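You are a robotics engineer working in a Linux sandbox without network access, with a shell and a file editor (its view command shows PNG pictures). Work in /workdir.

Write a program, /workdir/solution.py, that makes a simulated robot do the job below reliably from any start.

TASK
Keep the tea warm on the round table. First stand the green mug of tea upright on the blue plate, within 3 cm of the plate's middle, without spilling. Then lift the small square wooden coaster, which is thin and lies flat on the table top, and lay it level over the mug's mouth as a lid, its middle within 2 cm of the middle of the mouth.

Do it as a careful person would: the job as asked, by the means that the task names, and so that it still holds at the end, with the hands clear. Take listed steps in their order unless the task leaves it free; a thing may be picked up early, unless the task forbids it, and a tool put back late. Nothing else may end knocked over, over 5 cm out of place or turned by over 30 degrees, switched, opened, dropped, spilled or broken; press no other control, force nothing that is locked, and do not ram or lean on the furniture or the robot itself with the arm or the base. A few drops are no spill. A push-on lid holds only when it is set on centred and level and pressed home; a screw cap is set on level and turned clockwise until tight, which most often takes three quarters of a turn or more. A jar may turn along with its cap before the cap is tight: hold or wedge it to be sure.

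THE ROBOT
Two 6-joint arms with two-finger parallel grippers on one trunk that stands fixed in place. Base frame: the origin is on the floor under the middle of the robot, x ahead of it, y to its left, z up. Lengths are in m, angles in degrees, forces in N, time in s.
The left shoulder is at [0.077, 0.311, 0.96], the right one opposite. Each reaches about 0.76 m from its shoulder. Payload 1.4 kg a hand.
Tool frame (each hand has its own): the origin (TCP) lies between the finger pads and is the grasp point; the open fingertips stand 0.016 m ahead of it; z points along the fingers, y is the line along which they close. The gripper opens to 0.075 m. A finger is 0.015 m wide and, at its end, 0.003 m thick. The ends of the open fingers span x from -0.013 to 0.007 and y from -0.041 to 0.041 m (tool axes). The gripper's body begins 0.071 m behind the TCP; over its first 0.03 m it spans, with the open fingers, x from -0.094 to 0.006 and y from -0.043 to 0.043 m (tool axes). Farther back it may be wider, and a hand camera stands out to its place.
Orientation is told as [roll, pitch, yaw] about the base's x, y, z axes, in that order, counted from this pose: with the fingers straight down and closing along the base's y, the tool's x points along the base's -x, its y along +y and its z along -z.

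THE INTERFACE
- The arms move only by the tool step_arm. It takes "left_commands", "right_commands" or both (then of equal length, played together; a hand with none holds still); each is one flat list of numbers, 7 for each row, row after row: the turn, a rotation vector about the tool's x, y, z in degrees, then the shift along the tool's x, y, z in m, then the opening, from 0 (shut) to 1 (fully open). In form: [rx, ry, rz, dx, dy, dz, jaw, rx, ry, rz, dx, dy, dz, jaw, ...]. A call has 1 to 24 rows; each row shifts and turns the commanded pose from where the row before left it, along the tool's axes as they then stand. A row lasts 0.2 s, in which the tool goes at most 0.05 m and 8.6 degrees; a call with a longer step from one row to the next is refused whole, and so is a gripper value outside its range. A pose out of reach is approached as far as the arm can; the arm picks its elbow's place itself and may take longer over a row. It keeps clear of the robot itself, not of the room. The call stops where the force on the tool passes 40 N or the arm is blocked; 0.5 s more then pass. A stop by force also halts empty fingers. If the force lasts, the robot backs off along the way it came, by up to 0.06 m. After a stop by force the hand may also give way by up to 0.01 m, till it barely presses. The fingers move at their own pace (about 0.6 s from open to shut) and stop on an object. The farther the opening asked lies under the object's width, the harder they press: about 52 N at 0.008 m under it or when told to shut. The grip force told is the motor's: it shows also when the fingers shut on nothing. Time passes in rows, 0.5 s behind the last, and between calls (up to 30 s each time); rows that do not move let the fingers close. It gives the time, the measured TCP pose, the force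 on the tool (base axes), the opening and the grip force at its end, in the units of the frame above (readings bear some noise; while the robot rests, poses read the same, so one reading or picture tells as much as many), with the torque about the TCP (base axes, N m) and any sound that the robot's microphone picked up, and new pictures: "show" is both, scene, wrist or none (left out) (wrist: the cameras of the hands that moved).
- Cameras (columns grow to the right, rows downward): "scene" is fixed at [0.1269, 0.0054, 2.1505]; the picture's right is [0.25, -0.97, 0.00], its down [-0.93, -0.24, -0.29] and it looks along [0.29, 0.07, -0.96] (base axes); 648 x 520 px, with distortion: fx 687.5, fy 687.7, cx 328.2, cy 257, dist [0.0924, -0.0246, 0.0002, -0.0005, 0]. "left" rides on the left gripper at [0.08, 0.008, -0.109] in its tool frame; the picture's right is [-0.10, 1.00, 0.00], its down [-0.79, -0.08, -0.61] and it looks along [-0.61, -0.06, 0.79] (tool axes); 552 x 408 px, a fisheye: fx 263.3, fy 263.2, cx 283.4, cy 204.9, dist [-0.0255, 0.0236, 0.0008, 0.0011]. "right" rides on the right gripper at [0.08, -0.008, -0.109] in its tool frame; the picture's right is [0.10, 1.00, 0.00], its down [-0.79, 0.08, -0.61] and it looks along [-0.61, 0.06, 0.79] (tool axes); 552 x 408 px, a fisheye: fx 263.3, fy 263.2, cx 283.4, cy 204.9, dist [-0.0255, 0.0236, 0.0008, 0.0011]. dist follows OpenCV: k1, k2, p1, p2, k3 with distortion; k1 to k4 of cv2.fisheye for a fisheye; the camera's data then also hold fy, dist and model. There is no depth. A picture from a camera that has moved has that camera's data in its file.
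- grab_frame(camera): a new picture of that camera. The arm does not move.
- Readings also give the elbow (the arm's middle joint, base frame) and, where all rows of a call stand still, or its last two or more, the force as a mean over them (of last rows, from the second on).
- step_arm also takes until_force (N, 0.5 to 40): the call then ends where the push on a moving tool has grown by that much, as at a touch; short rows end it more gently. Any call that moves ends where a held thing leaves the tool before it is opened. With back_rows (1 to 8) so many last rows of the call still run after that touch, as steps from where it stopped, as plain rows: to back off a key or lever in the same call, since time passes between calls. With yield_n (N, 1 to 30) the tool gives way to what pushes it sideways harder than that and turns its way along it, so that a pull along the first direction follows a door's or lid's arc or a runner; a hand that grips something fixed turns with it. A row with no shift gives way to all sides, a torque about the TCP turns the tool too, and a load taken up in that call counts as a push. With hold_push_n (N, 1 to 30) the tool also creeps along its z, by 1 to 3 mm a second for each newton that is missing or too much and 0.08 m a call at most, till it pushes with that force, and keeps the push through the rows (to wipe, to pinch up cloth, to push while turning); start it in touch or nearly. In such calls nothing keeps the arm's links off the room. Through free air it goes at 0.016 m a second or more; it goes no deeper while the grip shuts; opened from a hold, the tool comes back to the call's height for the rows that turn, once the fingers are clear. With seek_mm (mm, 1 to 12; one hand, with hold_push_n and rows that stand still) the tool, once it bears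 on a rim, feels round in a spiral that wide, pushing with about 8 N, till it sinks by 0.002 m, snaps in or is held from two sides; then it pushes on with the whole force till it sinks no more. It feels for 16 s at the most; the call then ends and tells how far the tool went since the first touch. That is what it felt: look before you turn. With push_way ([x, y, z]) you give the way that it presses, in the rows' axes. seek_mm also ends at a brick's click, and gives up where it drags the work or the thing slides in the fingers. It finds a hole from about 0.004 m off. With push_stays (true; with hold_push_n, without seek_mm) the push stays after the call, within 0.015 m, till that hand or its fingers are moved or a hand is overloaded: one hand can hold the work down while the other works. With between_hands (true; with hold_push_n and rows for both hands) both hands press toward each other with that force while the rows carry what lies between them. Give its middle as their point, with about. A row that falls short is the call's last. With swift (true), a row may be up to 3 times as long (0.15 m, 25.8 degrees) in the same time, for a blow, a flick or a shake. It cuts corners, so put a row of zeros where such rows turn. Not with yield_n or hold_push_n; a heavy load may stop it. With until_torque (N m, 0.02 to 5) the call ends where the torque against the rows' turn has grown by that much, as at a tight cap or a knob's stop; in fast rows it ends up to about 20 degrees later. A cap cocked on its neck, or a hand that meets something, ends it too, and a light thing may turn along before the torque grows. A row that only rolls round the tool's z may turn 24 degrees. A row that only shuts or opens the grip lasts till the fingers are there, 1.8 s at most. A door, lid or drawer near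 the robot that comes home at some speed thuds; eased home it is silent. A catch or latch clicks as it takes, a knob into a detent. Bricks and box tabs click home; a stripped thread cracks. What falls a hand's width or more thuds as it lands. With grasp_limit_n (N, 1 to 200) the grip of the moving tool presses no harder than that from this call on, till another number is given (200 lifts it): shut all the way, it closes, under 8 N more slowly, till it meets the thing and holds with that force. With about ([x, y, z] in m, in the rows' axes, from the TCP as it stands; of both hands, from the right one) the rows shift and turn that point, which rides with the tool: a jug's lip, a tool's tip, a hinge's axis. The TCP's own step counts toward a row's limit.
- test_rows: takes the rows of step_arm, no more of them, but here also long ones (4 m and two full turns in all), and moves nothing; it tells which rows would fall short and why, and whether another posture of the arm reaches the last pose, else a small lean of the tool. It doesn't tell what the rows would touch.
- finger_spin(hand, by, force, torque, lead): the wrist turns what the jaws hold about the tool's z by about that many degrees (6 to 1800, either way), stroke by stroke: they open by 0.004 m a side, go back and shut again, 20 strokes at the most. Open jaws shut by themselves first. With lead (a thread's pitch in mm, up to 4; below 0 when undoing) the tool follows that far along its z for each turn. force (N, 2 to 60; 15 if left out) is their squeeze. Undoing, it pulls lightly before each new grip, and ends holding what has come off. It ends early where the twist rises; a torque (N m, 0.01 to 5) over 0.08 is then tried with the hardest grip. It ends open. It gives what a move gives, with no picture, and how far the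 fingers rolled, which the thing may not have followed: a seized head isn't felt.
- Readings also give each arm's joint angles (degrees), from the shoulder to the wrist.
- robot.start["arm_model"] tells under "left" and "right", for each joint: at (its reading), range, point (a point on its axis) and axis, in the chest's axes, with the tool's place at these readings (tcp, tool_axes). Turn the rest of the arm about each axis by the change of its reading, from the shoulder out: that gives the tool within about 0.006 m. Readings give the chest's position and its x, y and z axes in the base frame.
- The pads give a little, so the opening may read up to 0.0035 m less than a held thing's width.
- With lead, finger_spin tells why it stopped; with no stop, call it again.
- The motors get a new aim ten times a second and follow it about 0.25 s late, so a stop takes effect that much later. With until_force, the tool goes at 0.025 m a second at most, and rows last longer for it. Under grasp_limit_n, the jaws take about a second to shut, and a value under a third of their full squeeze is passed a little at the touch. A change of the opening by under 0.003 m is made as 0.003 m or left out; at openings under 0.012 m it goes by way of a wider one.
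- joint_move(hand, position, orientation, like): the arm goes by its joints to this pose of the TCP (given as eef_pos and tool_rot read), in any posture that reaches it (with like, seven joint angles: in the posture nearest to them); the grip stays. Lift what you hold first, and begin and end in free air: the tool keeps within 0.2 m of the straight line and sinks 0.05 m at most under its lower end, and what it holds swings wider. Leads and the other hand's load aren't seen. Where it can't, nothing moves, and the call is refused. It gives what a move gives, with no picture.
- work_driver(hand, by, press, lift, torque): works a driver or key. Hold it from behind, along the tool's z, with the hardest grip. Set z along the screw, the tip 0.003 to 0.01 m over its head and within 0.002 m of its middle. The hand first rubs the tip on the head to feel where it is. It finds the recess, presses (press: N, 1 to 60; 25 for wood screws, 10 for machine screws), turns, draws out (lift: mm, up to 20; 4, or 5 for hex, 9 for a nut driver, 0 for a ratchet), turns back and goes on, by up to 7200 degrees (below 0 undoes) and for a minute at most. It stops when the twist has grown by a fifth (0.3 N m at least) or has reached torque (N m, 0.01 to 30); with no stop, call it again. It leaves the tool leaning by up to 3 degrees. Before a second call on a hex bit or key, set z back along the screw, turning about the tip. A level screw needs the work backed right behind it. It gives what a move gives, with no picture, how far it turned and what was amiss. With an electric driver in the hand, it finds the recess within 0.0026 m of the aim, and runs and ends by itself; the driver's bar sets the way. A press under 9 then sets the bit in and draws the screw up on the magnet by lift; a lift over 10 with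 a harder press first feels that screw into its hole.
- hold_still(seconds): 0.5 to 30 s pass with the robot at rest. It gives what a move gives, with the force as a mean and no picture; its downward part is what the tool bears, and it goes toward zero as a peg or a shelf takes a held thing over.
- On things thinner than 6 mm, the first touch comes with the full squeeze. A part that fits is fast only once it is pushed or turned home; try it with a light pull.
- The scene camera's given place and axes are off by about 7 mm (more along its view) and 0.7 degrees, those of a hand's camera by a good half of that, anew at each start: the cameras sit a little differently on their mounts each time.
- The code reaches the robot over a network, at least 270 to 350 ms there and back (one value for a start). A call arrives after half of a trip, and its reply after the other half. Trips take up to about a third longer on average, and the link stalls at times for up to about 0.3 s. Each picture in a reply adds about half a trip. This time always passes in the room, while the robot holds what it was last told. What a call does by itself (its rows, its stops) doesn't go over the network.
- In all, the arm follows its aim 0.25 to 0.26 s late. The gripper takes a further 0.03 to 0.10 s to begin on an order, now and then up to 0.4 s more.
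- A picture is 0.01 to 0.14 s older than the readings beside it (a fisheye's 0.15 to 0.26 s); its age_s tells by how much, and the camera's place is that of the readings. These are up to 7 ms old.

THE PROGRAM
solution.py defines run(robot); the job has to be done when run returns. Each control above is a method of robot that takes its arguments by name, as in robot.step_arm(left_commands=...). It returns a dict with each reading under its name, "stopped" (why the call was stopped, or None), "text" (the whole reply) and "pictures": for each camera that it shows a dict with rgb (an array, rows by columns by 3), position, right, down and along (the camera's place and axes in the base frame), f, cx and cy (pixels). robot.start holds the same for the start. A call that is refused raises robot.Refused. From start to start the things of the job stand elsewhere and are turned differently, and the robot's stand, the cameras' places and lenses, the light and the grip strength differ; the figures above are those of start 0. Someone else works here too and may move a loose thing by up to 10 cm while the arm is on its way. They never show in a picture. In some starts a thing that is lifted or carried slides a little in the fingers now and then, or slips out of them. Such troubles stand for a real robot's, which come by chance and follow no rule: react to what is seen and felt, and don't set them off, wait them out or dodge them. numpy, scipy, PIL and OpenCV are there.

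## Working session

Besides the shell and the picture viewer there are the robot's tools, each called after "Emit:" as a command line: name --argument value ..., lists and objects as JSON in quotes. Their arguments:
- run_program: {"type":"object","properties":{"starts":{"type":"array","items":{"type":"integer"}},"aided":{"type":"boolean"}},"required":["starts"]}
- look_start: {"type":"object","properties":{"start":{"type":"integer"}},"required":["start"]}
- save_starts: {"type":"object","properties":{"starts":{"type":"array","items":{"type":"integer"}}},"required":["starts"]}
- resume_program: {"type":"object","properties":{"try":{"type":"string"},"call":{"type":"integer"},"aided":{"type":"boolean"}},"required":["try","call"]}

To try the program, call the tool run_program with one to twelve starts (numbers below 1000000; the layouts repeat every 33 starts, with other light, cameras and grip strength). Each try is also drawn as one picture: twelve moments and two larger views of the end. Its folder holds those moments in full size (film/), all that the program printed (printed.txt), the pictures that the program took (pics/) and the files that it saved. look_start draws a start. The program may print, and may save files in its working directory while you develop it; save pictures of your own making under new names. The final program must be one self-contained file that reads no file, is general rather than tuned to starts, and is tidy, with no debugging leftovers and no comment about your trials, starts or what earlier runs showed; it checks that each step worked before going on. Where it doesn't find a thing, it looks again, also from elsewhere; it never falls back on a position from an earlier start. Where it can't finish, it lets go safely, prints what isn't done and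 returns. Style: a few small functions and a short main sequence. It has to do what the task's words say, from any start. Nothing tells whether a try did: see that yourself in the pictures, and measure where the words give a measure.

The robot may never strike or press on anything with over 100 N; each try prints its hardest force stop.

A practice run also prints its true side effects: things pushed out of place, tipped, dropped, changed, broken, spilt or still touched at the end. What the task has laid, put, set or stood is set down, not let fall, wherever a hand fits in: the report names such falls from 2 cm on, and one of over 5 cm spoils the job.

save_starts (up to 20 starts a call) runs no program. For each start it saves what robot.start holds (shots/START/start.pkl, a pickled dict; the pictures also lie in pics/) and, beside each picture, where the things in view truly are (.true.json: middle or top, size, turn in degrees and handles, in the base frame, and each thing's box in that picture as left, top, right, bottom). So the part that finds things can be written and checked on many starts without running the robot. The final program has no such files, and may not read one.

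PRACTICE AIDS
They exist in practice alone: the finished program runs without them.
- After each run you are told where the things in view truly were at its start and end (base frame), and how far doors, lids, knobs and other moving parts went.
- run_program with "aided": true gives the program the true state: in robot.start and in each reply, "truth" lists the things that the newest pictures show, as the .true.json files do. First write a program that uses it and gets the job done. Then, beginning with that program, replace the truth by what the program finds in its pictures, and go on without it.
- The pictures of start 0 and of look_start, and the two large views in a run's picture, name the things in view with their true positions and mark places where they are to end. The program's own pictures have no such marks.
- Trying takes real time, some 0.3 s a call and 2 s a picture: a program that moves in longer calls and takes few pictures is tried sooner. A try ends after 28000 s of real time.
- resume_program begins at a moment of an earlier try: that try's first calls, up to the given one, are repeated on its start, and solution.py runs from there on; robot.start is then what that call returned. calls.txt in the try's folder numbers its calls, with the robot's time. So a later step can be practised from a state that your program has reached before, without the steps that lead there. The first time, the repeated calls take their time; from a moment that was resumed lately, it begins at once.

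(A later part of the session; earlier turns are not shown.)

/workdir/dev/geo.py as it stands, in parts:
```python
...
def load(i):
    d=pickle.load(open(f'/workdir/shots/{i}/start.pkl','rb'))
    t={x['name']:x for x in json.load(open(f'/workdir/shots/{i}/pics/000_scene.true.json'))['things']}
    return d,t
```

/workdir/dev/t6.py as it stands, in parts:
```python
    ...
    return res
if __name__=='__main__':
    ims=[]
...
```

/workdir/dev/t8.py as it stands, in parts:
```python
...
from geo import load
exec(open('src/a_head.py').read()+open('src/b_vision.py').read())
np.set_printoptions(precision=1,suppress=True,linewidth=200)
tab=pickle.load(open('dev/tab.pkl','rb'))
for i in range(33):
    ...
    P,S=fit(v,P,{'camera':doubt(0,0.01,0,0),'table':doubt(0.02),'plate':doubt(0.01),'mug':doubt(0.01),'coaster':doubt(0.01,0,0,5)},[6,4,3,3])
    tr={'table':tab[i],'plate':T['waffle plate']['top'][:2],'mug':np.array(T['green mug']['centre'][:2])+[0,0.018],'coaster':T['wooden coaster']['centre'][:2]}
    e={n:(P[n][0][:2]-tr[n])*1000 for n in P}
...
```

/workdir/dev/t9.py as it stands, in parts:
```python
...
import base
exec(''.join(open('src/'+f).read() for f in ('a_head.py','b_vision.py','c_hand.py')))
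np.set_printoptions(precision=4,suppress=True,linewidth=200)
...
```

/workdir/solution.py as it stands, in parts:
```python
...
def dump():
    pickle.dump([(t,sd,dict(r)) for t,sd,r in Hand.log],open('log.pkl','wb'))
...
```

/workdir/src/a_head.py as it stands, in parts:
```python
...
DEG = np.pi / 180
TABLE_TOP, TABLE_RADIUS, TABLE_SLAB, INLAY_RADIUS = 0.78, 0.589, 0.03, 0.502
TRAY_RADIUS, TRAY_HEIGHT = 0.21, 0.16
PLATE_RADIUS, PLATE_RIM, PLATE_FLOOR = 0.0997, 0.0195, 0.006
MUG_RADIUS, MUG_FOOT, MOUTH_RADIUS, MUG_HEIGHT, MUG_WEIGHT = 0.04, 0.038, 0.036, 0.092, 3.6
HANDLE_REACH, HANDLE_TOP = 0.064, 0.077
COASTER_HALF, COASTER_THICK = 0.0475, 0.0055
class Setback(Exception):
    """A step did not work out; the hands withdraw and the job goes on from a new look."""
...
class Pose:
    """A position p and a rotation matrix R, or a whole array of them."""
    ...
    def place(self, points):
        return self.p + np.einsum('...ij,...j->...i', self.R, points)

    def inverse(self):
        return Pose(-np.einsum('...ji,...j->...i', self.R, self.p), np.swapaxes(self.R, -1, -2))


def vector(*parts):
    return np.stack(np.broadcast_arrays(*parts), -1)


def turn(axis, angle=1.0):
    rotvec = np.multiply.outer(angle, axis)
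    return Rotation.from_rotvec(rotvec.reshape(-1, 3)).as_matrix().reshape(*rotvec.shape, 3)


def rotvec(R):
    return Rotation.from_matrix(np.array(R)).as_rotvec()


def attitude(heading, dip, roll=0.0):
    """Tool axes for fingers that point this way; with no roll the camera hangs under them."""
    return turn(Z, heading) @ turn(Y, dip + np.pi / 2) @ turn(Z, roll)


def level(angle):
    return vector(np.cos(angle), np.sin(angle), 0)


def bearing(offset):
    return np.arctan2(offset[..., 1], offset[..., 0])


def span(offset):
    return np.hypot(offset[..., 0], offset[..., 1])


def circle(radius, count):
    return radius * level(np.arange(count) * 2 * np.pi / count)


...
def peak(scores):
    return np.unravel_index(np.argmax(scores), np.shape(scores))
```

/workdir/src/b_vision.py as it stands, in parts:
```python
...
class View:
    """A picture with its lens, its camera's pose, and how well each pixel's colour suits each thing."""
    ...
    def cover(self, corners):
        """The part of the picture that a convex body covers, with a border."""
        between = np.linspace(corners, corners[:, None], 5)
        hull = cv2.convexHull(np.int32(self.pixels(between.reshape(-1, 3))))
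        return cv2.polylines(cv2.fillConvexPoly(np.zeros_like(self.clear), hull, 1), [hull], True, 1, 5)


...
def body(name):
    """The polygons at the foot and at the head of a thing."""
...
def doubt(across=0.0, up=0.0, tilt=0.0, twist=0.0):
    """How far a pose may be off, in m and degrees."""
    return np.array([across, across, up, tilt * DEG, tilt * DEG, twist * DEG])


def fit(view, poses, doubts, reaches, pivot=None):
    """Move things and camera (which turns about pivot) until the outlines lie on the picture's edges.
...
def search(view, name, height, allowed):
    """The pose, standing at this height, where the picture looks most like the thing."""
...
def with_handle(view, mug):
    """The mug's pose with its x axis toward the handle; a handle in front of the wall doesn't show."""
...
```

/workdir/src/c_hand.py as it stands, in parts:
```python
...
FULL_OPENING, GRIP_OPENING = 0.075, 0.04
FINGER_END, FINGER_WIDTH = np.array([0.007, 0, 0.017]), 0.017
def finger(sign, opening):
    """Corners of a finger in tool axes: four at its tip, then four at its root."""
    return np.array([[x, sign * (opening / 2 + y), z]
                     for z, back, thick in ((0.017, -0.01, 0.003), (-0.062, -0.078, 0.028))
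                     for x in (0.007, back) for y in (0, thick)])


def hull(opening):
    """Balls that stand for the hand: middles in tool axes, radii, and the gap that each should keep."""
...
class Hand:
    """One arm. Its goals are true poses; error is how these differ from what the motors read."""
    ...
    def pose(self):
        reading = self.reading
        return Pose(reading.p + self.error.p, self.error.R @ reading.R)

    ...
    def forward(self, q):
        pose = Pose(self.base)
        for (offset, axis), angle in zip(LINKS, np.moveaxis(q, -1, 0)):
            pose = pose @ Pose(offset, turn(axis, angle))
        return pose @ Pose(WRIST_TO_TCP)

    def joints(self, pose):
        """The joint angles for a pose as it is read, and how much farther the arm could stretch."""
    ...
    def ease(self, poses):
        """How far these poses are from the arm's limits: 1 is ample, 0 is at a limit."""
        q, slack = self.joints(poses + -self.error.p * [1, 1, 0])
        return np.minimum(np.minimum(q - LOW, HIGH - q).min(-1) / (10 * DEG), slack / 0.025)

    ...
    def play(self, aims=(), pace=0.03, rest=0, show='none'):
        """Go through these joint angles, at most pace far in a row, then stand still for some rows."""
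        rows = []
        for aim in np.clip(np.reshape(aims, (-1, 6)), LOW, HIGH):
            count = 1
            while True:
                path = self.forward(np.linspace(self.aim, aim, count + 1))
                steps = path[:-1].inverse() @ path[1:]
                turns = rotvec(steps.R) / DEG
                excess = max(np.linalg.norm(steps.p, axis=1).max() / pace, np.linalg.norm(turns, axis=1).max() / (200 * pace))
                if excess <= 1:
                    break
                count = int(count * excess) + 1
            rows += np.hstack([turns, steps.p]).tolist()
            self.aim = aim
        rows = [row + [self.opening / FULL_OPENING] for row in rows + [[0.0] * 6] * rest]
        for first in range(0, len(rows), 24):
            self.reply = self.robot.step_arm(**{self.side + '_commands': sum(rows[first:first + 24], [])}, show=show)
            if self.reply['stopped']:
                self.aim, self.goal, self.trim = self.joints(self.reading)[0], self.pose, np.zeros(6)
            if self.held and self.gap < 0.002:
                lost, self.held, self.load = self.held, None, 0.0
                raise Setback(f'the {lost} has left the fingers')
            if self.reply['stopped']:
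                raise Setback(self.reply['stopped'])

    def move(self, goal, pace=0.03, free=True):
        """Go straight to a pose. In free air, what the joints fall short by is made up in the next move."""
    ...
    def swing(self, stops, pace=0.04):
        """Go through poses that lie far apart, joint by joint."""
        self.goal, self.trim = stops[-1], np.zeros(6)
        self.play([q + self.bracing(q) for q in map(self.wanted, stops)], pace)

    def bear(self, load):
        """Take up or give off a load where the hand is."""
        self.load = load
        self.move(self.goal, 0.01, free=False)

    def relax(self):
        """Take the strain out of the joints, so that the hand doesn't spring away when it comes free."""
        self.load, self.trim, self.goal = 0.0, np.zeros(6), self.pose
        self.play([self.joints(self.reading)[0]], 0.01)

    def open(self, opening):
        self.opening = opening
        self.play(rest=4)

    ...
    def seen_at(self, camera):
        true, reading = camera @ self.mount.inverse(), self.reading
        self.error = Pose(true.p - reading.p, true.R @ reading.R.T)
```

```bash
cd /workdir && cat > src/d_scene.py <<'E'
# ---------------------------------------------------------------- the things on the table

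NEAR, FAR = (14, 9, 6, 4, 3, 3), (40, 28, 18, 12, 8, 5, 3, 3)


def shows(support):
    points, share = support
    return points > 8 and share > 0.4


class Scene:
    """Where the things stand. The fixed camera sets the frame; the hands are placed in it by their cameras."""

    def __init__(self, robot):
        self.robot, self.hands = robot, [Hand(robot, side) for side in ('left', 'right')]
        self.things, self.camera, self.lidded = {}, None, False

    def __getitem__(self, name):
        return self.things[name]

    @property
    def carrier(self):
        return next((hand for hand in self.hands if hand.held), None)

    def inset(self, points):
        """How far inside the table's edge."""
        return TABLE_RADIUS - span(points - self['table'].p)

    def view(self):
        view = View(self.robot.grab_frame(camera='scene')['pictures']['scene'])
        view.pose = self.camera or view.pose
        return view

    def find_table(self, view):
        guess = search(view, 'table', TABLE_TOP, lambda places: places[..., 0] > TABLE_RADIUS + 0.15)
        poses, support = fit(view, {'table': guess}, {'camera': doubt(up=0.01), 'table': doubt(0.02)}, (12, 8, 5, 3))
        if not shows(support['table']):
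            raise Setback("the table isn't found")
        self.things['table'] = poses['table']
        self.camera = view.pose = poses['camera']

    def find(self, view, name):
        """Look for a thing all over the table; True if it is found."""
        def allowed(places):
            return (self.inset(places) > 0) & (self.inset(places) < TABLE_RADIUS - TRAY_RADIUS)

        guess = search(view, name, TABLE_TOP, allowed)
        if name == 'mug' and span(guess.p - self['plate'].p) < PLATE_RADIUS:
            guess += Z * PLATE_FLOOR
        poses, support = fit(view, {name: guess}, {name: doubt(0.01, twist=5 * (name == 'coaster'))}, (6, 4, 3, 3))
        if shows(support[name]):
            self.things[name] = with_handle(view, poses[name]) if name == 'mug' else poses[name]
        return shows(support[name])

    def follow(self, view, name):
        """Fit a thing near where it was, at the same height; True if it is still there."""
        poses, support = fit(view, self.things, {name: doubt(0.01, twist=8 * (name == 'coaster'))}, NEAR)
        if shows(support[name]):
            self.things[name] = poses[name]
        return shows(support[name])

    def survey(self):
        """Find all that is not in a hand: with the fixed camera, or else with the hands' cameras."""
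        view, carrier = self.view(), self.carrier
        if 'table' not in self.things:
            self.find_table(view)
        self.lidded = self.lidded and self.follow(view, 'coaster')
        for name in ('plate',) if self.lidded else ('plate', 'mug', 'coaster'):
            if carrier and name == carrier.held or self.find(view, name):
                continue
            if not carrier and not any(self.find(self.look(hand, 'table'), name) for hand in self.hands):
                raise Setback(f"the {name} isn't found")

    def look(self, hand, anchor, loose=None):
        """Find where the hand truly is, counted from the anchor thing; the loose thing is placed anew."""
        view = hand.view()
        whole = view.clear
        if hand.held:
            self.things[hand.held] = hand.pose @ hand.grip
            view.clear = whole * (1 - view.cover(self[hand.held].place(np.vstack(body(hand.held))[::2 if hand.held == 'mug' else 1])))
        doubts = {name: doubt(0.003, twist=2 * (name == 'coaster')) for name in self.things if name != hand.held}
        doubts[anchor] = doubt()
        if loose:
            doubts[loose] = doubt(0.015, twist=8)
        fits = [fit(view, self.things, {**doubts, 'camera': doubt(0.005, 0.005, 1, 1) * wide}, reaches, hand.pose.p)
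                for wide, reaches in ((1, NEAR), (3, FAR))]
        poses, support = max(fits, key=lambda result: sum(np.sqrt(points) for points, _ in result[1].values()))
        for name in ('table', anchor, loose or anchor):
            if not shows(support[name]):
                raise Setback(f"the {hand.side} hand doesn't see the {name} where it was")
        hand.seen_at(poses['camera'])
        view.pose, view.clear = poses['camera'], whole
        if loose:
            self.things[loose] = poses[loose]
        if hand.held:
            self.check_grip(hand, view)
        return view

    def check_grip(self, hand, view):
        """See how the held thing sits in the fingers now. The hand's own camera has the coaster edge-on."""
        name = hand.held
        self.things[name] = hand.pose @ hand.grip
        if name == 'coaster':
            self.follow(self.view(), name)
        else:
            fits = [fit(view, self.things, {name: doubt(0.005, 0.005, 4)}, reaches) for reaches in (NEAR, FAR)]
            poses, support = max(fits, key=lambda result: result[1][name])
            if shows(support[name]):
                self.things[name] = poses[name]
        hand.grip = hand.pose.inverse() @ self[name]

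    def room(self, points, ignore=()):
        """How far these points are from the nearest obstacle, each taken as an upright cylinder."""
        posts = [('table', (0, 0, 0), TABLE_RADIUS), ('table', (0, 0, TRAY_HEIGHT), TRAY_RADIUS),
                 ('plate', (0, 0, PLATE_RIM), PLATE_RADIUS), ('mug', (0, 0, MUG_HEIGHT + COASTER_THICK * self.lidded), MUG_RADIUS)]
        tops = [(self[name].place(np.array(top)), radius) for name, top, radius in posts if name in self.things and name not in ignore]
        if 'mug' in self.things and 'handle' not in ignore:
            tops.append((self['mug'].place(vector(HANDLE_REACH - 0.004, 0, HANDLE_TOP)), 0.016))
        gaps = [np.maximum(span(points - top) - radius, points[..., 2] - top[2]) for top, radius in tops]
        return np.min([0.55 - abs(points[..., 1]), *gaps], axis=0)

    def comfort(self, hand, poses, opening=GRIP_OPENING, ignore=()):
        """How well these tool poses suit the arm's joints and the room about the hand: 1 is ample, 0 is none."""
        middles, radii, gaps = hull(opening)
        room = self.room(poses[..., None, :].place(middles) if False else poses.p[..., None, :] + middles @ np.swapaxes(poses.R, -1, -2), ignore)
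        return np.minimum(hand.ease(poses), ((room - radii) / gaps).min(-1))


E
python3 - <<'E'
s=open('/workdir/src/d_scene.py').read()
s=s.replace("poses[..., None, :].place(middles) if False else ","")
open('/workdir/src/d_scene.py','w').write(s)
E
cat > src/e_plan.py <<'E'
# ---------------------------------------------------------------- planning

HEADINGS = np.arange(-180, 180, 5) * DEG
PAD, PAD_FROM_MIDDLE = np.array([-0.0015, 0, 0.009]), 0.053


def wall_grip(dip, wall):
    """The mug in tool axes when its left (1) or right (-1) wall is pinched, well above the tea."""
    slant = FINGER_WIDTH * np.sin(dip)
    depth = np.minimum(0.027, (0.04 - slant) * np.tan(dip))
    end = vector((depth / np.tan(dip) - slant) / 2, wall * 0.035, MUG_HEIGHT - depth)
    return (Pose(end, attitude(0, dip)) @ Pose(-FINGER_END)).inverse()


def corner_grip(heading, roll):
    """The coaster in tool axes when level fingers pinch its corner; heading 0 runs along its diagonal."""
    pad = vector(1, 1, 0) * PAD_FROM_MIDDLE / np.sqrt(2) + Z * COASTER_THICK / 2
    return (Pose(pad, attitude(225 * DEG + heading, 0, roll)) @ Pose(-PAD)).inverse()


def over(place, grip):
    """Tool poses, one for each heading, that have the gripped thing upright at this place."""
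    return Pose(place, turn(Z, HEADINGS)) @ Pose(grip.p[..., None, :], grip.R[..., None, :, :]).inverse()


def mug_comfort(scene, hand, place, grip, ignore=('mug', 'handle')):
    poses = over(place, grip)
    return np.minimum(scene.comfort(hand, poses, ignore=ignore), hand.ease(poses + Z * 0.05))


def plate_middle(scene):
    return scene['plate'].p + Z * PLATE_FLOOR


def plan_mug(scene):
    """The hand and its pose to take the mug; if no hand reaches both mug and plate, one to bring it nearer."""
    dips = np.arange(25, 50, 3)[:, None] * DEG
    grips = wall_grip(dips, np.array([1, -1]))
    worth = np.minimum((dips - 17 * DEG) / (15 * DEG), 9)[..., None]
    take = np.array([np.minimum(mug_comfort(scene, hand, scene['mug'].p, grips, ['mug']), worth) for hand in scene.hands])
    put = np.array([mug_comfort(scene, hand, plate_middle(scene), grips).max(-1, keepdims=True) for hand in scene.hands])
    poses = over(scene['mug'].p, grips)
    turned = np.array([abs(hand.joints(poses)[0][..., 4]) for hand in scene.hands])
    scores = np.minimum(take, put) if np.minimum(take, put).max() > 0.7 else take
    side, *choice = peak(scores - 0.3 * turned)
    if scores[(side, *choice)] < 0.2:
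        raise Setback('the mug is out of reach')
    return scene.hands[side], poses[tuple(choice)]


def plan_mug_place(scene, hand):
    """Where the held mug goes: on the plate, or else on a free place from which the other hand can bring it."""
    places = [plate_middle(scene)]
    if mug_comfort(scene, hand, places[0], hand.grip).max() < 0.2:
        other = scene.hands[hand is scene.hands[0]]
        ring = scene['plate'].p + circle(PLATE_RADIUS + 0.075, 24)
        free = (scene.inset(ring) > 0.065) & (span(ring - scene['table'].p) > TRAY_RADIUS + 0.09) & (span(ring - scene['coaster'].p) > 0.13)
        places = sorted(ring[free], key=lambda place: -min(mug_comfort(scene, h, place, hand.grip).max() for h in (hand, other)))
    if not places:
        raise Setback('there is no place for the mug')
    poses = over(places[0], hand.grip)
    scores = mug_comfort(scene, hand, places[0], hand.grip) - 0.6 * abs(hand.joints(poses)[0][:, 4])
    return Pose(places[0], turn(Z, HEADINGS[scores.argmax()]))


def lid_grip(grip):
    """The point of the held coaster that goes over the mug's axis: a little aside, to make room for the lower finger."""
    tip = grip.inverse().place(finger(1, 0)[[0, 2]])
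    nearest = tip[span(tip).argmin()]
    aside = np.clip(MUG_RADIUS + 0.009 - span(nearest), 0, 0.009)
    return grip @ Pose(-aside * level(bearing(nearest)))


def lid_comfort(scene, hand, grip):
    poses = over(scene['mug'].p + Z * MUG_HEIGHT, lid_grip(grip))
    return np.minimum(scene.comfort(hand, poses), hand.ease(poses + (Z * 0.04 - poses.R[..., 2] * 0.03)))


def pinch_ways(scene):
    """All ways to hold the coaster by a corner, with how well each could lay it on the mug."""
    grips = [corner_grip(heading, roll) for heading in np.arange(-75, 76, 7.5) * DEG for roll in (90 * DEG, -90 * DEG)]
    return [(hand, grip, lid_comfort(scene, hand, grip).max()) for hand in scene.hands for grip in grips]


def pinch_comfort(scene, hand, grip, coasters):
    """The tool poses for the four corners of each coaster pose, and how well they suit."""
    poses = Pose(coasters.p[..., None, :], coasters.R[..., None, :, :] @ turn(Z, np.arange(4) * 90 * DEG)) @ grip.inverse()
    back = poses + -0.045 * poses.R[..., 2]
    return poses, np.min([scene.comfort(hand, poses), hand.ease(back), hand.ease(back + Z * 0.08)], axis=0)


def plan_pinch(scene):
    """The hand and its pose to pinch the coaster as it lies, or None if it has to be slid first."""
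    best = 0.5, None
    for hand, grip, lay in pinch_ways(scene):
        poses, comfort = pinch_comfort(scene, hand, grip, scene['coaster'])
        score = min(comfort.max(), lay + 0.5) + 0.1 * (comfort.max() + lay)
        if score > best[0]:
            best = score, (hand, poses[comfort.argmax()])
    return best[1]


def plan_edge(scene):
    """The place on the table's edge to slide the coaster to."""
    coaster, plate = scene['coaster'], scene['plate'].p
    outward = level(np.arange(130, 231, 1.5) * DEG)
    corner = abs(outward @ coaster.R).sum(-1) / np.sqrt(2)
    places = scene['table'].p + outward * (TABLE_RADIUS - np.clip(PAD_FROM_MIDDLE * corner - 0.023, 0.015, 0.026))[:, None]
    scores = np.max([np.minimum(pinch_comfort(scene, hand, grip, Pose(places, coaster.R))[1].max(-1), lay + 0.5)
                     for hand, grip, lay in pinch_ways(scene)], axis=0)
    past = span(np.linspace(coaster.p, places, 12)[2:] - plate).min(0)
    scores = np.min([scores, (past - 0.135) / 0.02, (span(places - plate) - 0.16) / 0.015, np.full_like(past, 1.3)], axis=0)
    best = np.argmax(scores - 2 * span(places - coaster.p))
    if scores[best] < 0.3:
        raise Setback("no place on the table's edge suits the coaster")
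    return places[best]


def plan_press(scene, edge):
    """The hand, and the ends of its way, to slide the coaster to the edge with a fingertip."""
    inward = (scene['table'].p - edge) / span(scene['table'].p - edge)
    ends = np.array([scene['coaster'].p, edge]) + 0.008 * inward + Z * COASTER_THICK
    dips = np.arange(35, 71, 5)[:, None, None] * DEG
    rolls = np.arange(-90, 91, 45)[:, None] * DEG
    poses = Pose(ends[:, None, None, None], attitude(HEADINGS, dips, rolls)) @ Pose(-FINGER_END)
    scores = np.array([np.minimum(scene.comfort(hand, poses + Z * 0.01, 0), hand.ease(poses + Z * 0.07)).min(0) for hand in scene.hands])
    turned = np.array([abs(hand.joints(poses)[0][..., 4]).max(0) for hand in scene.hands])
    side, *choice = peak(np.minimum(scores, 1) - 0.3 * (abs(rolls) + abs(dips - 60 * DEG) + turned))
    if scores[(side, *choice)] < 0.2:
        raise Setback('the coaster is out of reach')
    return scene.hands[side], poses[(0, *choice)]


E
cat > dev/t10.py <<'E'
import sys,time,pickle; sys.path.insert(0,'dev')
from geo import load
exec(''.join(open('src/'+f).read() for f in ('a_head.py','b_vision.py','c_hand.py','d_scene.py','e_plan.py')))
np.set_printoptions(precision=3,suppress=True,linewidth=200)
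tab=pickle.load(open('dev/tab.pkl','rb'))
class R: pass
def att(p):
    z=p.R[:,2]; return np.round([bearing(z)/DEG,-np.arcsin(z[2])/DEG,np.arctan2(p.R[2,1],-p.R[2,0])/DEG]).astype(int)
def mk(i):
    r=R(); r.start,T=load(i); s=Scene(r); co=T['wooden coaster']
    s.things={'table':Pose(np.r_[tab[i][:2],TABLE_TOP]),'plate':Pose(np.r_[T['waffle plate']['top'][:2],TABLE_TOP]),
      'mug':Pose(np.r_[np.array(T['green mug']['centre'][:2])+[0,0.018],TABLE_TOP],turn(Z,-90*DEG)),'coaster':Pose(np.r_[co['centre'][:2],TABLE_TOP],turn(Z,co['yaw']*DEG))}
    return s
if __name__=='__main__':
  for i in map(int,sys.argv[1:]) if sys.argv[1:] else range(33):
    s=mk(i); t0=time.time(); out=f'{i:2d} '
    try:
        for k in range(3):
            h,p=plan_mug(s); h.grip=p.inverse()@s['mug']; d=plan_mug_place(s,h); q=d@h.grip.inverse()
            out+=f"{h.side[0]}{att(p)[:2]}>{att(q)[0]} {s.comfort(h,p,ignore=['mug']):.1f}/{s.comfort(h,q,ignore=['mug','handle']):.1f} "
            s.things['mug']=d
            if span(d.p-s['plate'].p)<0.01: break
        e=plan_edge(s); h,p=plan_press(s,e)
        out+=f"| edge {e[:2]} m{s.inset(e)*1000:.0f} d{span(e-s['coaster'].p):.2f} {h.side[0]}{att(p)} {h.ease(p):.1f}"
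        s.things['coaster']=Pose(e,s['coaster'].R); h,p=plan_pinch(s); g=p.inverse()@s['coaster']; c=lid_comfort(s,h,g); q=over(s['mug'].p+Z*MUG_HEIGHT,lid_grip(g))[c.argmax()]
        out+=f" | {h.side[0]}{att(p)} {s.comfort(h,p):.1f} > {att(q)[0]} {c.max():.1f} q{np.round(h.joints(q)[0][3:5]/DEG)}"
    except Exception as e: out+=repr(e)
    print(out,'%.1fs'%(time.time()-t0))
E
python3 dev/t10.py
```

```text
 0 l[-5 37]>-20 2.8/1.9 | edge [ 0.49  -0.234] m25 d0.08 r[ 5 60  0] 4.6 | l[-13   0 -90] 1.3 > -50 0.9 q[ 18. -25.] 0.3s
 1 l[ 0 37]>-20 2.8/2.1 | edge [ 0.499 -0.23 ] m16 d0.05 r[10 60  0] 4.5 | l[  1   0 -90] 1.5 > -38 1.3 q[ 15. -24.] 0.3s
 2 l[-5 46]>-20 2.7/2.4 | edge [ 0.501 -0.211] m24 d0.13 r[10 55  0] 2.3 | l[ -8   0 -90] 1.3 > -80 0.9 q[ 24. -67.] 0.3s
 3 l[-5 49]>-20 2.7/3.9 | edge [ 0.439 -0.234] m26 d0.12 r[10 60  0] 4.2 | l[ -9   0 -90] 2.0 > -80 1.2 q[ 14. -69.] 0.3s
 4 l[-5 46]>-20 2.7/2.5 | edge [ 0.464 -0.237] m26 d0.16 r[10 55  0] 2.5 | l[-13   0 -90] 1.6 > -80 0.9 q[ 24. -68.] 0.3s
 5 l[-10  40]>-30 2.3/2.9 | edge [ 0.5  -0.26] m26 d0.14 r[ 5 55  0] 2.1 | l[-21   0 -90] 1.6 > -83 1.3 q[ 22. -66.] 0.3s
 6 l[-5 49]>-20 2.7/3.1 | edge [ 0.445 -0.313] m19 d0.15 r[ 0 60  0] 3.2 | l[-20   0 -90] 1.6 > -73 1.3 q[ 17. -62.] 0.3s
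 7 l[ 0 49]>-20 2.5/3.9 | edge [ 0.47  -0.249] m26 d0.11 r[ 5 60  0] 3.3 | l[-11   0 -90] 1.4 > -80 1.0 q[ 12. -71.] 0.3s
 8 l[ 0 49]>-15 2.5/3.9 | edge [ 0.477 -0.262] m26 d0.09 r[10 60  0] 4.2 | l[-17   0 -90] 1.4 > -78 1.1 q[ 13. -71.] 0.3s
 9 l[-10  46]>-20 2.5/2.7 l[-25  46]>-20 2.6/2.7 l[-25  46]>-20 2.6/2.7 | edge [ 0.495 -0.248] m26 d0.09 r[ 5 60  0] 3.7 | l[-22   0 -90] 1.3 > -60 0.9 q[ 12. -43.] 0.3s
10 l[-15  37]>-30 3.3/1.6 | edge [ 0.483 -0.269] m26 d0.11 r[ 0 60  0] 3.5 | l[-24   0 -90] 1.6 > -50 1.3 q[ 16. -17.] 0.3s
11 l[-10  40]>-30 2.4/1.8 | edge [ 0.485 -0.271] m26 d0.18 r[ 0 50  0] 2.0 | l[-23   0 -90] 1.3 > -82 1.3 q[ 28. -60.] 0.3s
12 l[-5 46]>-25 2.7/2.4 | edge [ 0.461 -0.305] m15 d0.15 r[ 5 60  0] 2.8 | l[-15   0 -90] 1.4 > -70 1.3 q[ 20. -54.] 0.3s
13 l[ 0 49]>-15 2.5/2.8 | edge [ 0.507 -0.225] m26 d0.14 r[10 55  0] 1.9 | l[-11   0 -90] 2.1 > -70 1.3 q[ 18. -64.] 0.3s
14 l[ 0 34]>-15 2.8/1.9 | edge [ 0.543 -0.197] m26 d0.11 r[10 55  0] 1.9 | l[-14   0 -90] 1.6 > -60 0.9 q[ 27. -46.] 0.3s
15 l[ 0 40]>-25 2.7/2.5 | edge [ 0.494 -0.248] m26 d0.12 r[ 5 60  0] 2.1 | l[-16   0 -90] 1.1 > -60 0.9 q[ 15. -33.] 0.3s
16 l[ 0 49]>-25 2.5/3.9 | edge [ 0.447 -0.28 ] m15 d0.07 r[ 5 60  0] 6.1 | l[-10   0 -90] 1.8 > -78 1.3 q[ 17. -68.] 0.3s
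17 l[-10  28]>-25 2.4/1.2 | edge [ 0.536 -0.286] m21 d0.14 r[ 5 50  0] 1.7 | l[-26   0 -90] 1.3 > -30 1.3 q[20. -0.] 0.3s
18 l[-5 49]>-25 2.7/3.8 | edge [ 0.458 -0.274] m26 d0.10 r[ 5 60  0] 4.1 | l[-17   0 -90] 1.5 > -88 1.3 q[ 16. -71.] 0.3s
19 l[-5 31]>-25 3.0/1.3 | edge [ 0.426 -0.257] m23 d0.14 r[ 5 60  0] 4.0 | l[-12   0 -90] 1.3 > -35 0.9 q[23.  2.] 0.3s
20 l[-10  40]>-20 3.1/2.3 | edge [ 0.457 -0.275] m26 d0.14 r[ 5 60  0] 2.7 | l[-14   0 -90] 1.7 > 7 1.3 q[19. 56.] 0.3s
21 l[-10  37]>-20 3.1/2.1 | edge [ 0.435 -0.234] m23 d0.09 r[ 5 60  0] 6.2 | l[ -9   0 -90] 1.6 > -80 0.9 q[ 33. -66.] 0.3s
22 l[-5 34]>-15 3.0/1.9 | edge [ 0.472 -0.251] m26 d0.12 r[10 60  0] 3.1 | l[-13   0 -90] 1.5 > -5 1.3 q[19. 27.] 0.3s
23 l[-10  31]>-20 2.7/1.2 | edge [ 0.494 -0.249] m26 d0.06 r[10 60  0] 4.5 | l[-12   0 -90] 1.8 > -40 1.3 q[ 22. -23.] 0.3s
24 l[ 0 34]>-15 2.8/1.7 | edge [ 0.539 -0.235] m26 d0.13 r[10 50  0] 1.7 | l[-25   0 -90] 1.4 > -28 1.3 q[18. -1.] 0.3s
25 l[-5 31]>-25 2.7/1.5 | edge [ 0.525 -0.242] m26 d0.12 r[ 5 55  0] 2.0 | l[-25   0 -90] 1.5 > -60 0.9 q[ 27. -34.] 0.3s
26 l[ 0 40]>-25 2.1/2.9 | edge [ 0.508 -0.291] m17 d0.11 r[ 5 60  0] 2.4 | l[-21   0 -90] 1.3 > -72 1.3 q[ 21. -66.] 0.3s
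27 l[-5 40]>-20 2.9/2.4 | edge [ 0.52  -0.194] m21 d0.14 r[10 50  0] 2.1 | l[ -9   0 -90] 1.7 > -70 0.9 q[ 23. -55.] 0.3s
28 l[ 5 49]>-25 2.4/3.9 | edge [ 0.462 -0.237] m26 d0.07 r[15 60  0] 6.0 | l[  1   0 -90] 1.7 > -78 0.8 q[ 11. -76.] 0.3s
29 l[-10  49]>-15 2.9/3.6 r[40 43]>30 1.8/2.4 | edge [ 0.523 -0.243] m24 d0.19 r[ 0 45  0] 1.7 | l[-24   0 -90] 1.1 > -33 0.5 q[31.  5.] 0.3s
30 l[-5 40]>-30 2.0/2.4 | edge [ 0.507 -0.273] m26 d0.13 r[ 5 55  0] 2.2 | l[-22   0 -90] 1.3 > -83 1.3 q[ 27. -64.] 0.3s
31 l[ 0 46]>-10 2.6/4.2 r[40 31]>30 1.6/1.5 | edge [ 0.544 -0.248] m26 d0.12 r[ 5 50  0] 1.9 | l[-24   0 -90] 1.4 > -48 1.3 q[ 31. -27.] 0.3s
32 l[-10  43]>-25 3.0/2.6 | edge [ 0.458 -0.273] m26 d0.11 r[ 5 60  0] 3.8 | l[-16   0 -90] 1.4 > -83 1.3 q[ 24. -65.] 0.3s
```

```bash
cd /workdir && cat > dev/t11.py <<'E'
import sys; sys.argv=sys.argv[:1]
src=open('dev/t10.py').read().split("if __name__")[0]; exec(src)
for i in (9,29,31,17,19):
    s=mk(i); print(i,{n:p.p[:2] for n,p in s.things.items()})
    for h in s.hands:
        print(h.side,[ (d,round(mug_comfort(s,h,plate_middle(s),wall_grip(d*DEG,w)).max(),1)) for d in (22,25,31,37,43,49) for w in (1,-1)])
    ring = s['plate'].p + circle(PLATE_RADIUS + 0.075, 24)
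    free = (s.inset(ring) > 0.065) & (span(ring - s['table'].p) > TRAY_RADIUS + 0.09) & (span(ring - s['coaster'].p) > 0.13)
    if i==9:
      for p in ring[free]: print(p,[round(mug_comfort(s,h,p,wall_grip(d*DEG,w)).max(),1) for h in s.hands for d in (31,46) for w in (1,-1)])
E
python3 dev/t11.py
```

```text
9 {'table': array([ 1.011, -0.024]), 'plate': array([ 0.73 , -0.082]), 'mug': array([0.642, 0.168]), 'coaster': array([ 0.573, -0.295])}
left [(22, np.float64(-1.4)), (22, np.float64(-1.4)), (25, np.float64(-1.7)), (25, np.float64(-1.7)), (31, np.float64(-2.5)), (31, np.float64(-2.5)), (37, np.float64(-3.3)), (37, np.float64(-3.3)), (43, np.float64(-4.2)), (43, np.float64(-4.2)), (49, np.float64(-5.1)), (49, np.float64(-5.1))]
right [(22, np.float64(1.1)), (22, np.float64(1.1)), (25, np.float64(0.9)), (25, np.float64(0.9)), (31, np.float64(0.1)), (31, np.float64(0.1)), (37, np.float64(-0.7)), (37, np.float64(-0.7)), (43, np.float64(-1.6)), (43, np.float64(-1.6)), (49, np.float64(-2.5)), (49, np.float64(-2.5))]
[0.73  0.093 0.78 ] [np.float64(0.3), np.float64(0.3), np.float64(-1.9), np.float64(-1.9), np.float64(-2.6), np.float64(-2.6), np.float64(-4.8), np.float64(-4.8)]
[0.685 0.087 0.78 ] [np.float64(1.9), np.float64(1.9), np.float64(-0.3), np.float64(-0.3), np.float64(-1.0), np.float64(-1.0), np.float64(-3.2), np.float64(-3.2)]
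[0.643 0.069 0.78 ] [np.float64(2.7), np.float64(2.7), np.float64(1.0), np.float64(1.0), np.float64(0.8), np.float64(0.8), np.float64(-1.4), np.float64(-1.4)]
[0.606 0.042 0.78 ] [np.float64(2.7), np.float64(2.7), np.float64(1.8), np.float64(1.8), np.float64(2.5), np.float64(2.5), np.float64(0.3), np.float64(0.3)]
[0.579 0.005 0.78 ] [np.float64(2.7), np.float64(2.7), np.float64(2.1), np.float64(2.1), np.float64(2.7), np.float64(2.7), np.float64(1.9), np.float64(1.9)]
[ 0.561 -0.037  0.78 ] [np.float64(2.7), np.float64(2.7), np.float64(1.8), np.float64(1.8), np.float64(2.7), np.float64(2.7), np.float64(3.3), np.float64(3.3)]
[ 0.555 -0.082  0.78 ] [np.float64(2.7), np.float64(2.7), np.float64(1.0), np.float64(1.0), np.float64(2.7), np.float64(2.7), np.float64(4.2), np.float64(4.2)]
[ 0.561 -0.127  0.78 ] [np.float64(2.0), np.float64(2.0), np.float64(-0.2), np.float64(-0.2), np.float64(2.7), np.float64(2.7), np.float64(4.2), np.float64(4.2)]
[ 0.73  -0.257  0.78 ] [np.float64(-6.3), np.float64(-6.3), np.float64(-8.5), np.float64(-8.5), np.float64(1.5), np.float64(1.5), np.float64(-0.7), np.float64(-0.7)]
[ 0.775 -0.251  0.78 ] [np.float64(-7.6), np.float64(-7.6), np.float64(-9.7), np.float64(-9.7), np.float64(-0.3), np.float64(-0.3), np.float64(-2.5), np.float64(-2.5)]
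29 {'table': array([ 1.061, -0.073]), 'plate': array([ 0.644, -0.11 ]), 'mug': array([0.613, 0.185]), 'coaster': array([ 0.689, -0.34 ])}
left [(22, np.float64(0.9)), (22, np.float64(0.9)), (25, np.float64(0.5)), (25, np.float64(0.6)), (31, np.float64(-0.2)), (31, np.float64(-0.2)), (37, np.float64(-1.1)), (37, np.float64(-1.1)), (43, np.float64(-2.0)), (43, np.float64(-2.0)), (49, np.float64(-2.9)), (49, np.float64(-2.9))]
right [(22, np.float64(1.1)), (22, np.float64(1.1)), (25, np.float64(1.4)), (25, np.float64(1.4)), (31, np.float64(2.0)), (31, np.float64(2.0)), (37, np.float64(2.6)), (37, np.float64(2.6)), (43, np.float64(1.8)), (43, np.float64(1.8)), (49, np.float64(0.9)), (49, np.float64(0.9))]
31 {'table': array([ 1.061, -0.023]), 'plate': array([ 0.691, -0.048]), 'mug': array([0.648, 0.25 ]), 'coaster': array([ 0.663, -0.248])}
left [(22, np.float64(0.6)), (22, np.float64(0.6)), (25, np.float64(0.3)), (25, np.float64(0.3)), (31, np.float64(-0.5)), (31, np.float64(-0.5)), (37, np.float64(-1.3)), (37, np.float64(-1.3)), (43, np.float64(-2.2)), (43, np.float64(-2.2)), (49, np.float64(-3.1)), (49, np.float64(-3.1))]
right [(22, np.float64(1.1)), (22, np.float64(1.1)), (25, np.float64(1.4)), (25, np.float64(1.4)), (31, np.float64(1.1)), (31, np.float64(1.1)), (37, np.float64(0.3)), (37, np.float64(0.2)), (43, np.float64(-0.7)), (43, np.float64(-0.7)), (49, np.float64(-1.6)), (49, np.float64(-1.6))]
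17 {'table': array([ 1.062, -0.073]), 'plate': array([ 0.65, -0.07]), 'mug': array([0.607, 0.156]), 'coaster': array([ 0.667, -0.251])}
left [(22, np.float64(1.1)), (22, np.float64(1.1)), (25, np.float64(1.2)), (25, np.float64(1.2)), (31, np.float64(0.4)), (31, np.float64(0.5)), (37, np.float64(-0.4)), (37, np.float64(-0.4)), (43, np.float64(-1.3)), (43, np.float64(-1.3)), (49, np.float64(-2.2)), (49, np.float64(-2.2))]
right [(22, np.float64(1.1)), (22, np.float64(1.1)), (25, np.float64(1.4)), (25, np.float64(1.4)), (31, np.float64(2.0)), (31, np.float64(2.0)), (37, np.float64(2.0)), (37, np.float64(2.0)), (43, np.float64(1.1)), (43, np.float64(1.1)), (49, np.float64(0.2)), (49, np.float64(0.2))]
19 {'table': array([ 0.96 , -0.072]), 'plate': array([ 0.616, -0.098]), 'mug': array([0.511, 0.213]), 'coaster': array([ 0.565, -0.284])}
left [(22, np.float64(1.1)), (22, np.float64(1.1)), (25, np.float64(1.4)), (25, np.float64(1.4)), (31, np.float64(0.9)), (31, np.float64(0.9)), (37, np.float64(0.1)), (37, np.float64(0.1)), (43, np.float64(-0.8)), (43, np.float64(-0.8)), (49, np.float64(-1.7)), (49, np.float64(-1.7))]
right [(22, np.float64(1.1)), (22, np.float64(1.1)), (25, np.float64(1.4)), (25, np.float64(1.4)), (31, np.float64(2.0)), (31, np.float64(2.0)), (37, np.float64(2.6)), (37, np.float64(2.6)), (43, np.float64(2.7)), (43, np.float64(2.7)), (49, np.float64(1.7)), (49, np.float64(1.7))]
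```

```bash
cd /workdir && python3 - <<'E'
s=open('src/e_plan.py').read()
a=s.index('    worth = np.minimum'); b=s.index('    if scores[(side, *choice)] < 0.2:\n        raise Setback(\'the mug')
s=s[:a]+'''    poses = over(scene['mug'].p, grips)
    take = np.array([mug_comfort(scene, hand, scene['mug'].p, grips, ['mug']) for hand in scene.hands])
    put = np.array([mug_comfort(scene, hand, plate_middle(scene), grips).max(-1, keepdims=True) for hand in scene.hands])
    turned = np.array([abs(hand.joints(poses)[0][..., 4]) for hand in scene.hands])
    scores = np.minimum(take, put) if np.minimum(take, put).max() > 0.8 else take
    side, *choice = peak(np.minimum(scores, 1.5) + dips[..., None] - 0.5 * turned)
'''+s[b:]
open('src/e_plan.py','w').write(s)
s=open('src/d_scene.py').read()
s=s.replace('''        return np.minimum(hand.ease(poses), ((room - radii) / gaps).min(-1))
''','''        ease = hand.ease(poses)
        return np.minimum(ease, ((room - radii) / gaps).min(-1) + 0.05 * ease)
''')
s=s.replace('''        room = self.room(poses.p[..., None, :] + middles @ np.swapaxes(poses.R, -1, -2), ignore)''','''        room = self.room(poses.each().place(middles), ignore)''')
open('src/d_scene.py','w').write(s)
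s=open('src/a_head.py').read()
s=s.replace('''    def inverse(self):''','''    def each(self):
        """With a further axis, to be paired with each of a list of points or poses."""
        return Pose(self.p[..., None, :], self.R[..., None, :, :])

    def inverse(self):''')
open('src/a_head.py','w').write(s)
s=open('src/e_plan.py').read()
s=s.replace("Pose(grip.p[..., None, :], grip.R[..., None, :, :]).inverse()","grip.inverse().each()")
s=s.replace("Pose(coasters.p[..., None, :], coasters.R[..., None, :, :] @ turn(Z, np.arange(4) * 90 * DEG)) @ grip.inverse()","coasters.each() @ Pose(np.zeros(3), turn(Z, np.arange(4) * 90 * DEG)) @ grip.inverse()")
open('src/e_plan.py','w').write(s)
s=open('src/c_hand.py').read()
s=s.replace("self.gap < 0.002","self.gap < 0.001")
open('src/c_hand.py','w').write(s)
E
cat > src/f_steps.py <<'E'
# ---------------------------------------------------------------- the steps

PRESS, CARRY_HEIGHT = 3.5, 0.04
LOOKOUTS = ((0.32, 0.43, 1.03, 20, 65), (0.30, 0.36, 1.12, 30, 75), (0.26, 0.45, 1.0, 35, 60))


def travel(scene, hand, goal):
    """Swing to a pose, as high over the things as they call for."""
    middles, radii, _ = hull(hand.opening)
    if hand.held:
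        corners = hand.grip.place(body(hand.held)[0])
        middles, radii = np.vstack([middles, corners]), np.r_[radii, np.zeros(len(corners))]
    for rise in np.arange(0, 0.15, 0.02):
        stops = [hand.pose + Z * rise, goal + Z * rise]
        path = hand.forward(np.linspace(*map(hand.wanted, stops), 30)) + hand.error.p
        if (scene.room(path.each().place(middles)) - radii).min() > 0.025:
            break
    hand.swing(stops + [goal] if rise else [goal])


def steer(scene, hand, goal, anchor, tolerance, pace=0.02):
    """Bring the hand, or the thing it holds, to a pose, looking after each move."""
    for _ in range(5):
        hand.move(goal @ hand.grip.inverse() if hand.held else goal, pace)
        scene.look(hand, anchor)
        rest = goal.inverse() @ (scene[hand.held] if hand.held else hand.pose)
        miss = max(np.linalg.norm(rest.p), 0.1 * np.linalg.norm(rotvec(rest.R)))
        if miss < tolerance:
            return
    if miss > 2 * tolerance:
        raise Setback(f'the {hand.side} hand stays {miss * 1000:.0f} mm off its goal')


def pinch(scene, hand, name, grasp, thickest, weight):
    """Shut the fingers, make sure that the thing is between them, and take its weight."""
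    hand.open(0)
    if not 0.001 < hand.gap < thickest:
        raise Setback(f'the fingers have missed the {name}')
    hand.relax()
    hand.held, hand.grip, hand.taken_from = name, grasp.inverse() @ scene[name], scene[name]
    hand.bear(weight)


def set_down(scene, hand, goal, anchor):
    """Lower the held thing until it rests at its goal, and let go."""
    for height, tolerance in ((0.03, 0.007), (0.012, 0.004)):
        steer(scene, hand, goal + Z * height, anchor, tolerance)
    for _ in range(4):
        height = scene[hand.held].p[2] - goal.p[2]
        if height < 0.003:
            break
        hand.move(hand.goal + -Z * (height + 0.002), 0.008, free=False)
        scene.look(hand, anchor)
    if hand.load:
        hand.bear(0.0)
    hand.way_out = Z * 0.06 if hand.held == 'mug' else -0.06 * hand.pose.R[:, 2]
    scene.things[hand.held], hand.held = goal, None
    let_go(hand)


def let_go(hand):
    way_out, hand.way_out = hand.way_out, None
    hand.relax()
    if hand.gap > 0.001:
        hand.open(GRIP_OPENING)
    hand.move(hand.goal + way_out, 0.015, free=False)


def take_mug(scene):
    hand, grasp = plan_mug(scene)
    hand.opening = GRIP_OPENING
    travel(scene, hand, grasp + (Z * 0.08 - 0.04 * grasp.R[:, 2]))
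    scene.look(hand, 'mug')
    hand.way_out = Z * 0.06
    steer(scene, hand, grasp + Z * 0.045, 'mug', 0.007)
    steer(scene, hand, grasp, 'mug', 0.004)
    pinch(scene, hand, 'mug', grasp, 0.02, MUG_WEIGHT)
    steer(scene, hand, hand.taken_from + Z * CARRY_HEIGHT, 'plate', 0.008, 0.01)
    return hand


def move_mug(scene):
    hand = scene.carrier or take_mug(scene)
    set_down(scene, hand, plan_mug_place(scene, hand), 'plate')


def slide_coaster(scene):
    """Press on the coaster with a fingertip and draw it, in ever shorter strokes, part way over the edge."""
    edge = plan_edge(scene)
    hand, touch = plan_press(scene, edge)
    hand.opening = 0
    travel(scene, hand, touch + Z * 0.08)
    scene.look(hand, 'coaster')
    hand.way_out = Z * 0.06
    steer(scene, hand, touch + Z * 0.025, 'coaster', 0.006)
    hand.move(touch, 0.01, free=False)
    hand.bear(-PRESS)
    for _ in range(12):
        tip = hand.pose.place(FINGER_END)
        rest = edge - scene['coaster'].p
        if span(rest) < 0.012 and abs(scene.inset(scene['coaster'].p) - scene.inset(edge)) < 0.003:
            break
        if span(tip - scene['coaster'].p) > 0.035:
            raise Setback("the coaster doesn't follow the finger")
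        hand.move(hand.goal + rest * min(0.8, 0.06 / span(rest)), 0.012, free=False)
        scene.things['coaster'] += (hand.pose.place(FINGER_END) - tip) * [1, 1, 0]
        scene.look(hand, 'table', loose='coaster')
    let_go(hand)


def take_coaster(scene):
    hand, grasp = plan_pinch(scene)
    back = -0.04 * grasp.R[:, 2]
    hand.opening = GRIP_OPENING
    travel(scene, hand, grasp + back + Z * 0.1)
    scene.look(hand, 'coaster')
    hand.way_out = back
    steer(scene, hand, grasp + back + Z * 0.05, 'coaster', 0.006)
    steer(scene, hand, grasp + back + Z * 0.002, 'coaster', 0.005)
    steer(scene, hand, grasp + Z * 0.002, 'coaster', 0.004, 0.01)
    pinch(scene, hand, 'coaster', grasp, 0.012, 0.0)
    hand.move(hand.goal + Z * 0.06, 0.015)
    scene.look(hand, 'table')
    return hand


def lay_lid(scene):
    hand = scene.carrier or take_coaster(scene)
    rest = over(scene['mug'].p + Z * MUG_HEIGHT, lid_grip(hand.grip))[lid_comfort(scene, hand, hand.grip).argmax()]
    travel(scene, hand, rest + Z * 0.05)
    scene.look(hand, 'mug')
    set_down(scene, hand, rest @ hand.grip, 'mug')
    scene.lidded = True


def withdraw(scene, lookout):
    """Clear the view: empty hands go off the table, a full one back over where it took its thing."""
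    x, y, z, heading, dip = lookout
    for hand in scene.hands:
        if hand.held:
            hand.move(hand.goal + Z * 0.02)
            hand.move(hand.taken_from @ hand.grip.inverse() + Z * max(CARRY_HEIGHT, hand.goal.p[2] - (hand.taken_from @ hand.grip.inverse()).p[2]))
            continue
        if hand.way_out is not None:
            let_go(hand)
        goal = Pose(vector(x, y * hand.outward, z), attitude(-heading * hand.outward * DEG, dip * DEG))
        if np.linalg.norm(goal.p - hand.goal.p) > 0.001:
            travel(scene, hand, goal)


def next_step(scene):
    if scene.carrier and scene.carrier.held == 'mug' or span(scene['mug'].p - scene['plate'].p) > 0.022:
        return move_mug
    if scene.lidded:
        return None
    return lay_lid if scene.carrier or plan_pinch(scene) else slide_coaster


def run(robot):
    scene = Scene(robot)
    for _ in range(7):
        try:
            withdraw(scene, LOOKOUTS[0])
            scene.survey()
            step = next_step(scene)
            if step is None:
                print('Done: the mug stands on the plate with the coaster on it.')
                return
            step(scene)
        except (Setback, robot.Refused) as trouble:
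            print('Setback:', trouble)
E
cat > dev/hooks.py <<'E'


# ================= development hooks
import pickle, time, traceback
np.set_printoptions(precision=1, suppress=True, linewidth=200)
LOG = []


class Proxy:
    def __init__(s, robot):
        s.r, s.n, s.start, s.Refused, s.last = robot, 0, robot.start, robot.Refused, robot.start
        s.truth = {t['name']: t for t in robot.start.get('truth', [])}

    def __getattr__(s, name):
        def call(**kw):
            s.n += 1
            r = getattr(s.r, name)(**kw)
            if 'time' in r: s.last = r
            s.truth.update({t['name']: t for t in r.get('truth', [])})
            for cam, p in (r.get('pictures') or {}).items():
                p['file'] = '%03d_%s' % (s.n, cam)
            return r
        return call


def P(p): return (np.array(p.p), np.array(p.R))
def mm(v): return np.round(np.array(v) * 1000).astype(int)


_fit = fit
def fit(view, poses, doubts, reaches, pivot=None):
    out, sup = _fit(view, poses, doubts, reaches, pivot)
    LOG.append(dict(lens={k: v for k, v in view.lens.items() if k != 'rgb'}, cam=P(view.pose), clear=np.packbits(view.clear > 0.5),
                    poses={n: P(p) for n, p in poses.items()}, doubts=doubts, reaches=reaches, pivot=pivot,
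                    out={n: P(p) for n, p in out.items()}, sup=sup, ctx=dict(CTX)))
    return out, sup


CTX = {}
_look = Scene.look
def look(s, hand, anchor, loose=None):
    n = len(LOG); before = hand.error
    CTX.update(side=hand.side, anchor=anchor, held=hand.held, gap=hand.gap, mount=P(hand.mount))
    try:
        return _look(s, hand, anchor, loose)
    finally:
        fs = LOG[n:]
        if fs:
            fs[0]['reading'] = P(hand.reading); fs[0]['truth'] = dict(s.robot.truth)
        miss = hand.pose.p - hand.goal.p
        print('   look', fs and fs[0]['lens']['file'], anchor, 'err', mm(hand.error.p), rotvec(hand.error.R) / DEG, 'chg', mm(hand.error.p - before.p), 'miss', mm(miss), rotvec(hand.pose.R @ hand.goal.R.T) / DEG,
              '|'.join(' '.join('%s%d/%.2f' % (k[0], *v) for k, v in f['sup'].items()) for f in fs),
              ('held %s tilt %s grip %s' % (mm(s[hand.held].p), s[hand.held].R[:2, 2] / DEG, mm(hand.grip.p)) if hand.held else ''),
              ('inset %.1f' % (1000 * s.inset(s[loose].p)) if loose else ''))
        CTX.clear()
Scene.look = look

_play = Hand.play
def play(s, aims=(), pace=0.03, rest=0, show='none'):
    try:
        _play(s, aims, pace, rest, show)
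    finally:
        if show == 'none':
            r = s.reply; st = [f.name for f in traceback.extract_stack()[:-1]]
            print('%3d t%.0f' % (s.robot.n, r['time']), s.side[0], '/'.join(st[st.index('_run') + 1 if '_run' in st else -3:][-3:]), mm(s.pose.p), 'miss', mm(s.pose.p - s.goal.p), 'F', r[s.side + '_wrist_force'], 'gap %.4f' % s.gap, 'trim', s.trim / DEG, r['stopped'] or '',
                  *[l for l in r['text'].split('\n') if ':' not in l or not l.startswith(('time', 'left', 'right', 'chest'))])
Hand.play = play

_survey = Scene.survey
def survey(s):
    n = len(LOG)
    try:
        _survey(s)
    finally:
        print('SURVEY', {k: (mm(v.p).tolist(), round(float(bearing(v.R[:, 0]) / DEG))) for k, v in s.things.items()}, 'inset', 'coaster' in s.things and mm(s.inset(s['coaster'].p)),
              ' '.join('%s%d/%.2f' % (k[0], *v) for f in LOG[n:] for k, v in f['sup'].items()))
        if s.robot.truth: print('TRUTH', {k: (t.get('centre', t.get('top')), t['yaw'], t.get('tilt')) for k, t in s.robot.truth.items() if k != 'side plate'})
Scene.survey = survey

_run = run
def run(robot):
    t0 = time.process_time()
    try:
        _run(Proxy(robot))
    finally:
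        print('cpu %.0f s' % (time.process_time() - t0))
        pickle.dump(LOG, open('log.pkl', 'wb'))
E
cat > build.sh <<'E'
#!/bin/bash
cd /workdir; cat src/[a-z]_*.py > solution.py; [ "$1" = final ] || cat dev/hooks.py >> solution.py; python3 -m py_compile solution.py && wc -l solution.py
E
chmod +x build.sh; ./build.sh; python3 dev/t10.py 2 9 17 19 29 31; df -h /workdir
```

```text
988 solution.py
 2 l[-5 46]>-20 2.9/2.4 | edge [ 0.501 -0.211] m24 d0.13 r[10 55  0] 2.3 | l[ -8   0 -90] 1.3 > -80 1.0 q[ 24. -67.] 0.3s
 9 l[-5 49]>-15 2.2/2.2 r[35 25]>25 1.9/1.2 | edge [ 0.495 -0.248] m26 d0.09 r[ 5 60  0] 3.7 | l[-22   0 -90] 1.4 > -30 1.0 q[44.  1.] 0.4s
17 l[-10  25]>-25 2.4/1.5 | edge [ 0.536 -0.286] m21 d0.14 r[ 5 50  0] 1.7 | l[-26   0 -90] 1.4 > 10 1.4 q[33. 57.] 0.3s
19 r[50 25]>25 1.6/1.7 | edge [ 0.426 -0.257] m23 d0.14 r[ 5 60  0] 4.0 | l[-12   0 -90] 1.3 > -70 1.1 q[ 32. -46.] 0.3s
29 l[-10  49]>-15 3.0/3.6 r[30 43]>5 1.5/2.4 | edge [ 0.523 -0.243] m24 d0.19 r[ 0 45  0] 1.7 | l[-24   0 -90] 1.1 > -48 0.7 q[ 32. -16.] 0.4s
31 l[ 0 49]>-10 2.4/3.8 r[40 28]>30 1.7/1.8 | edge [ 0.544 -0.248] m26 d0.12 r[ 5 50  0] 1.9 | l[-24   0 -90] 1.5 > -48 1.4 q[ 31. -27.] 0.4s
Filesystem      Size  Used Avail Use% Mounted on
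/dev/vda        252G  1.7G   80G   2% /
```

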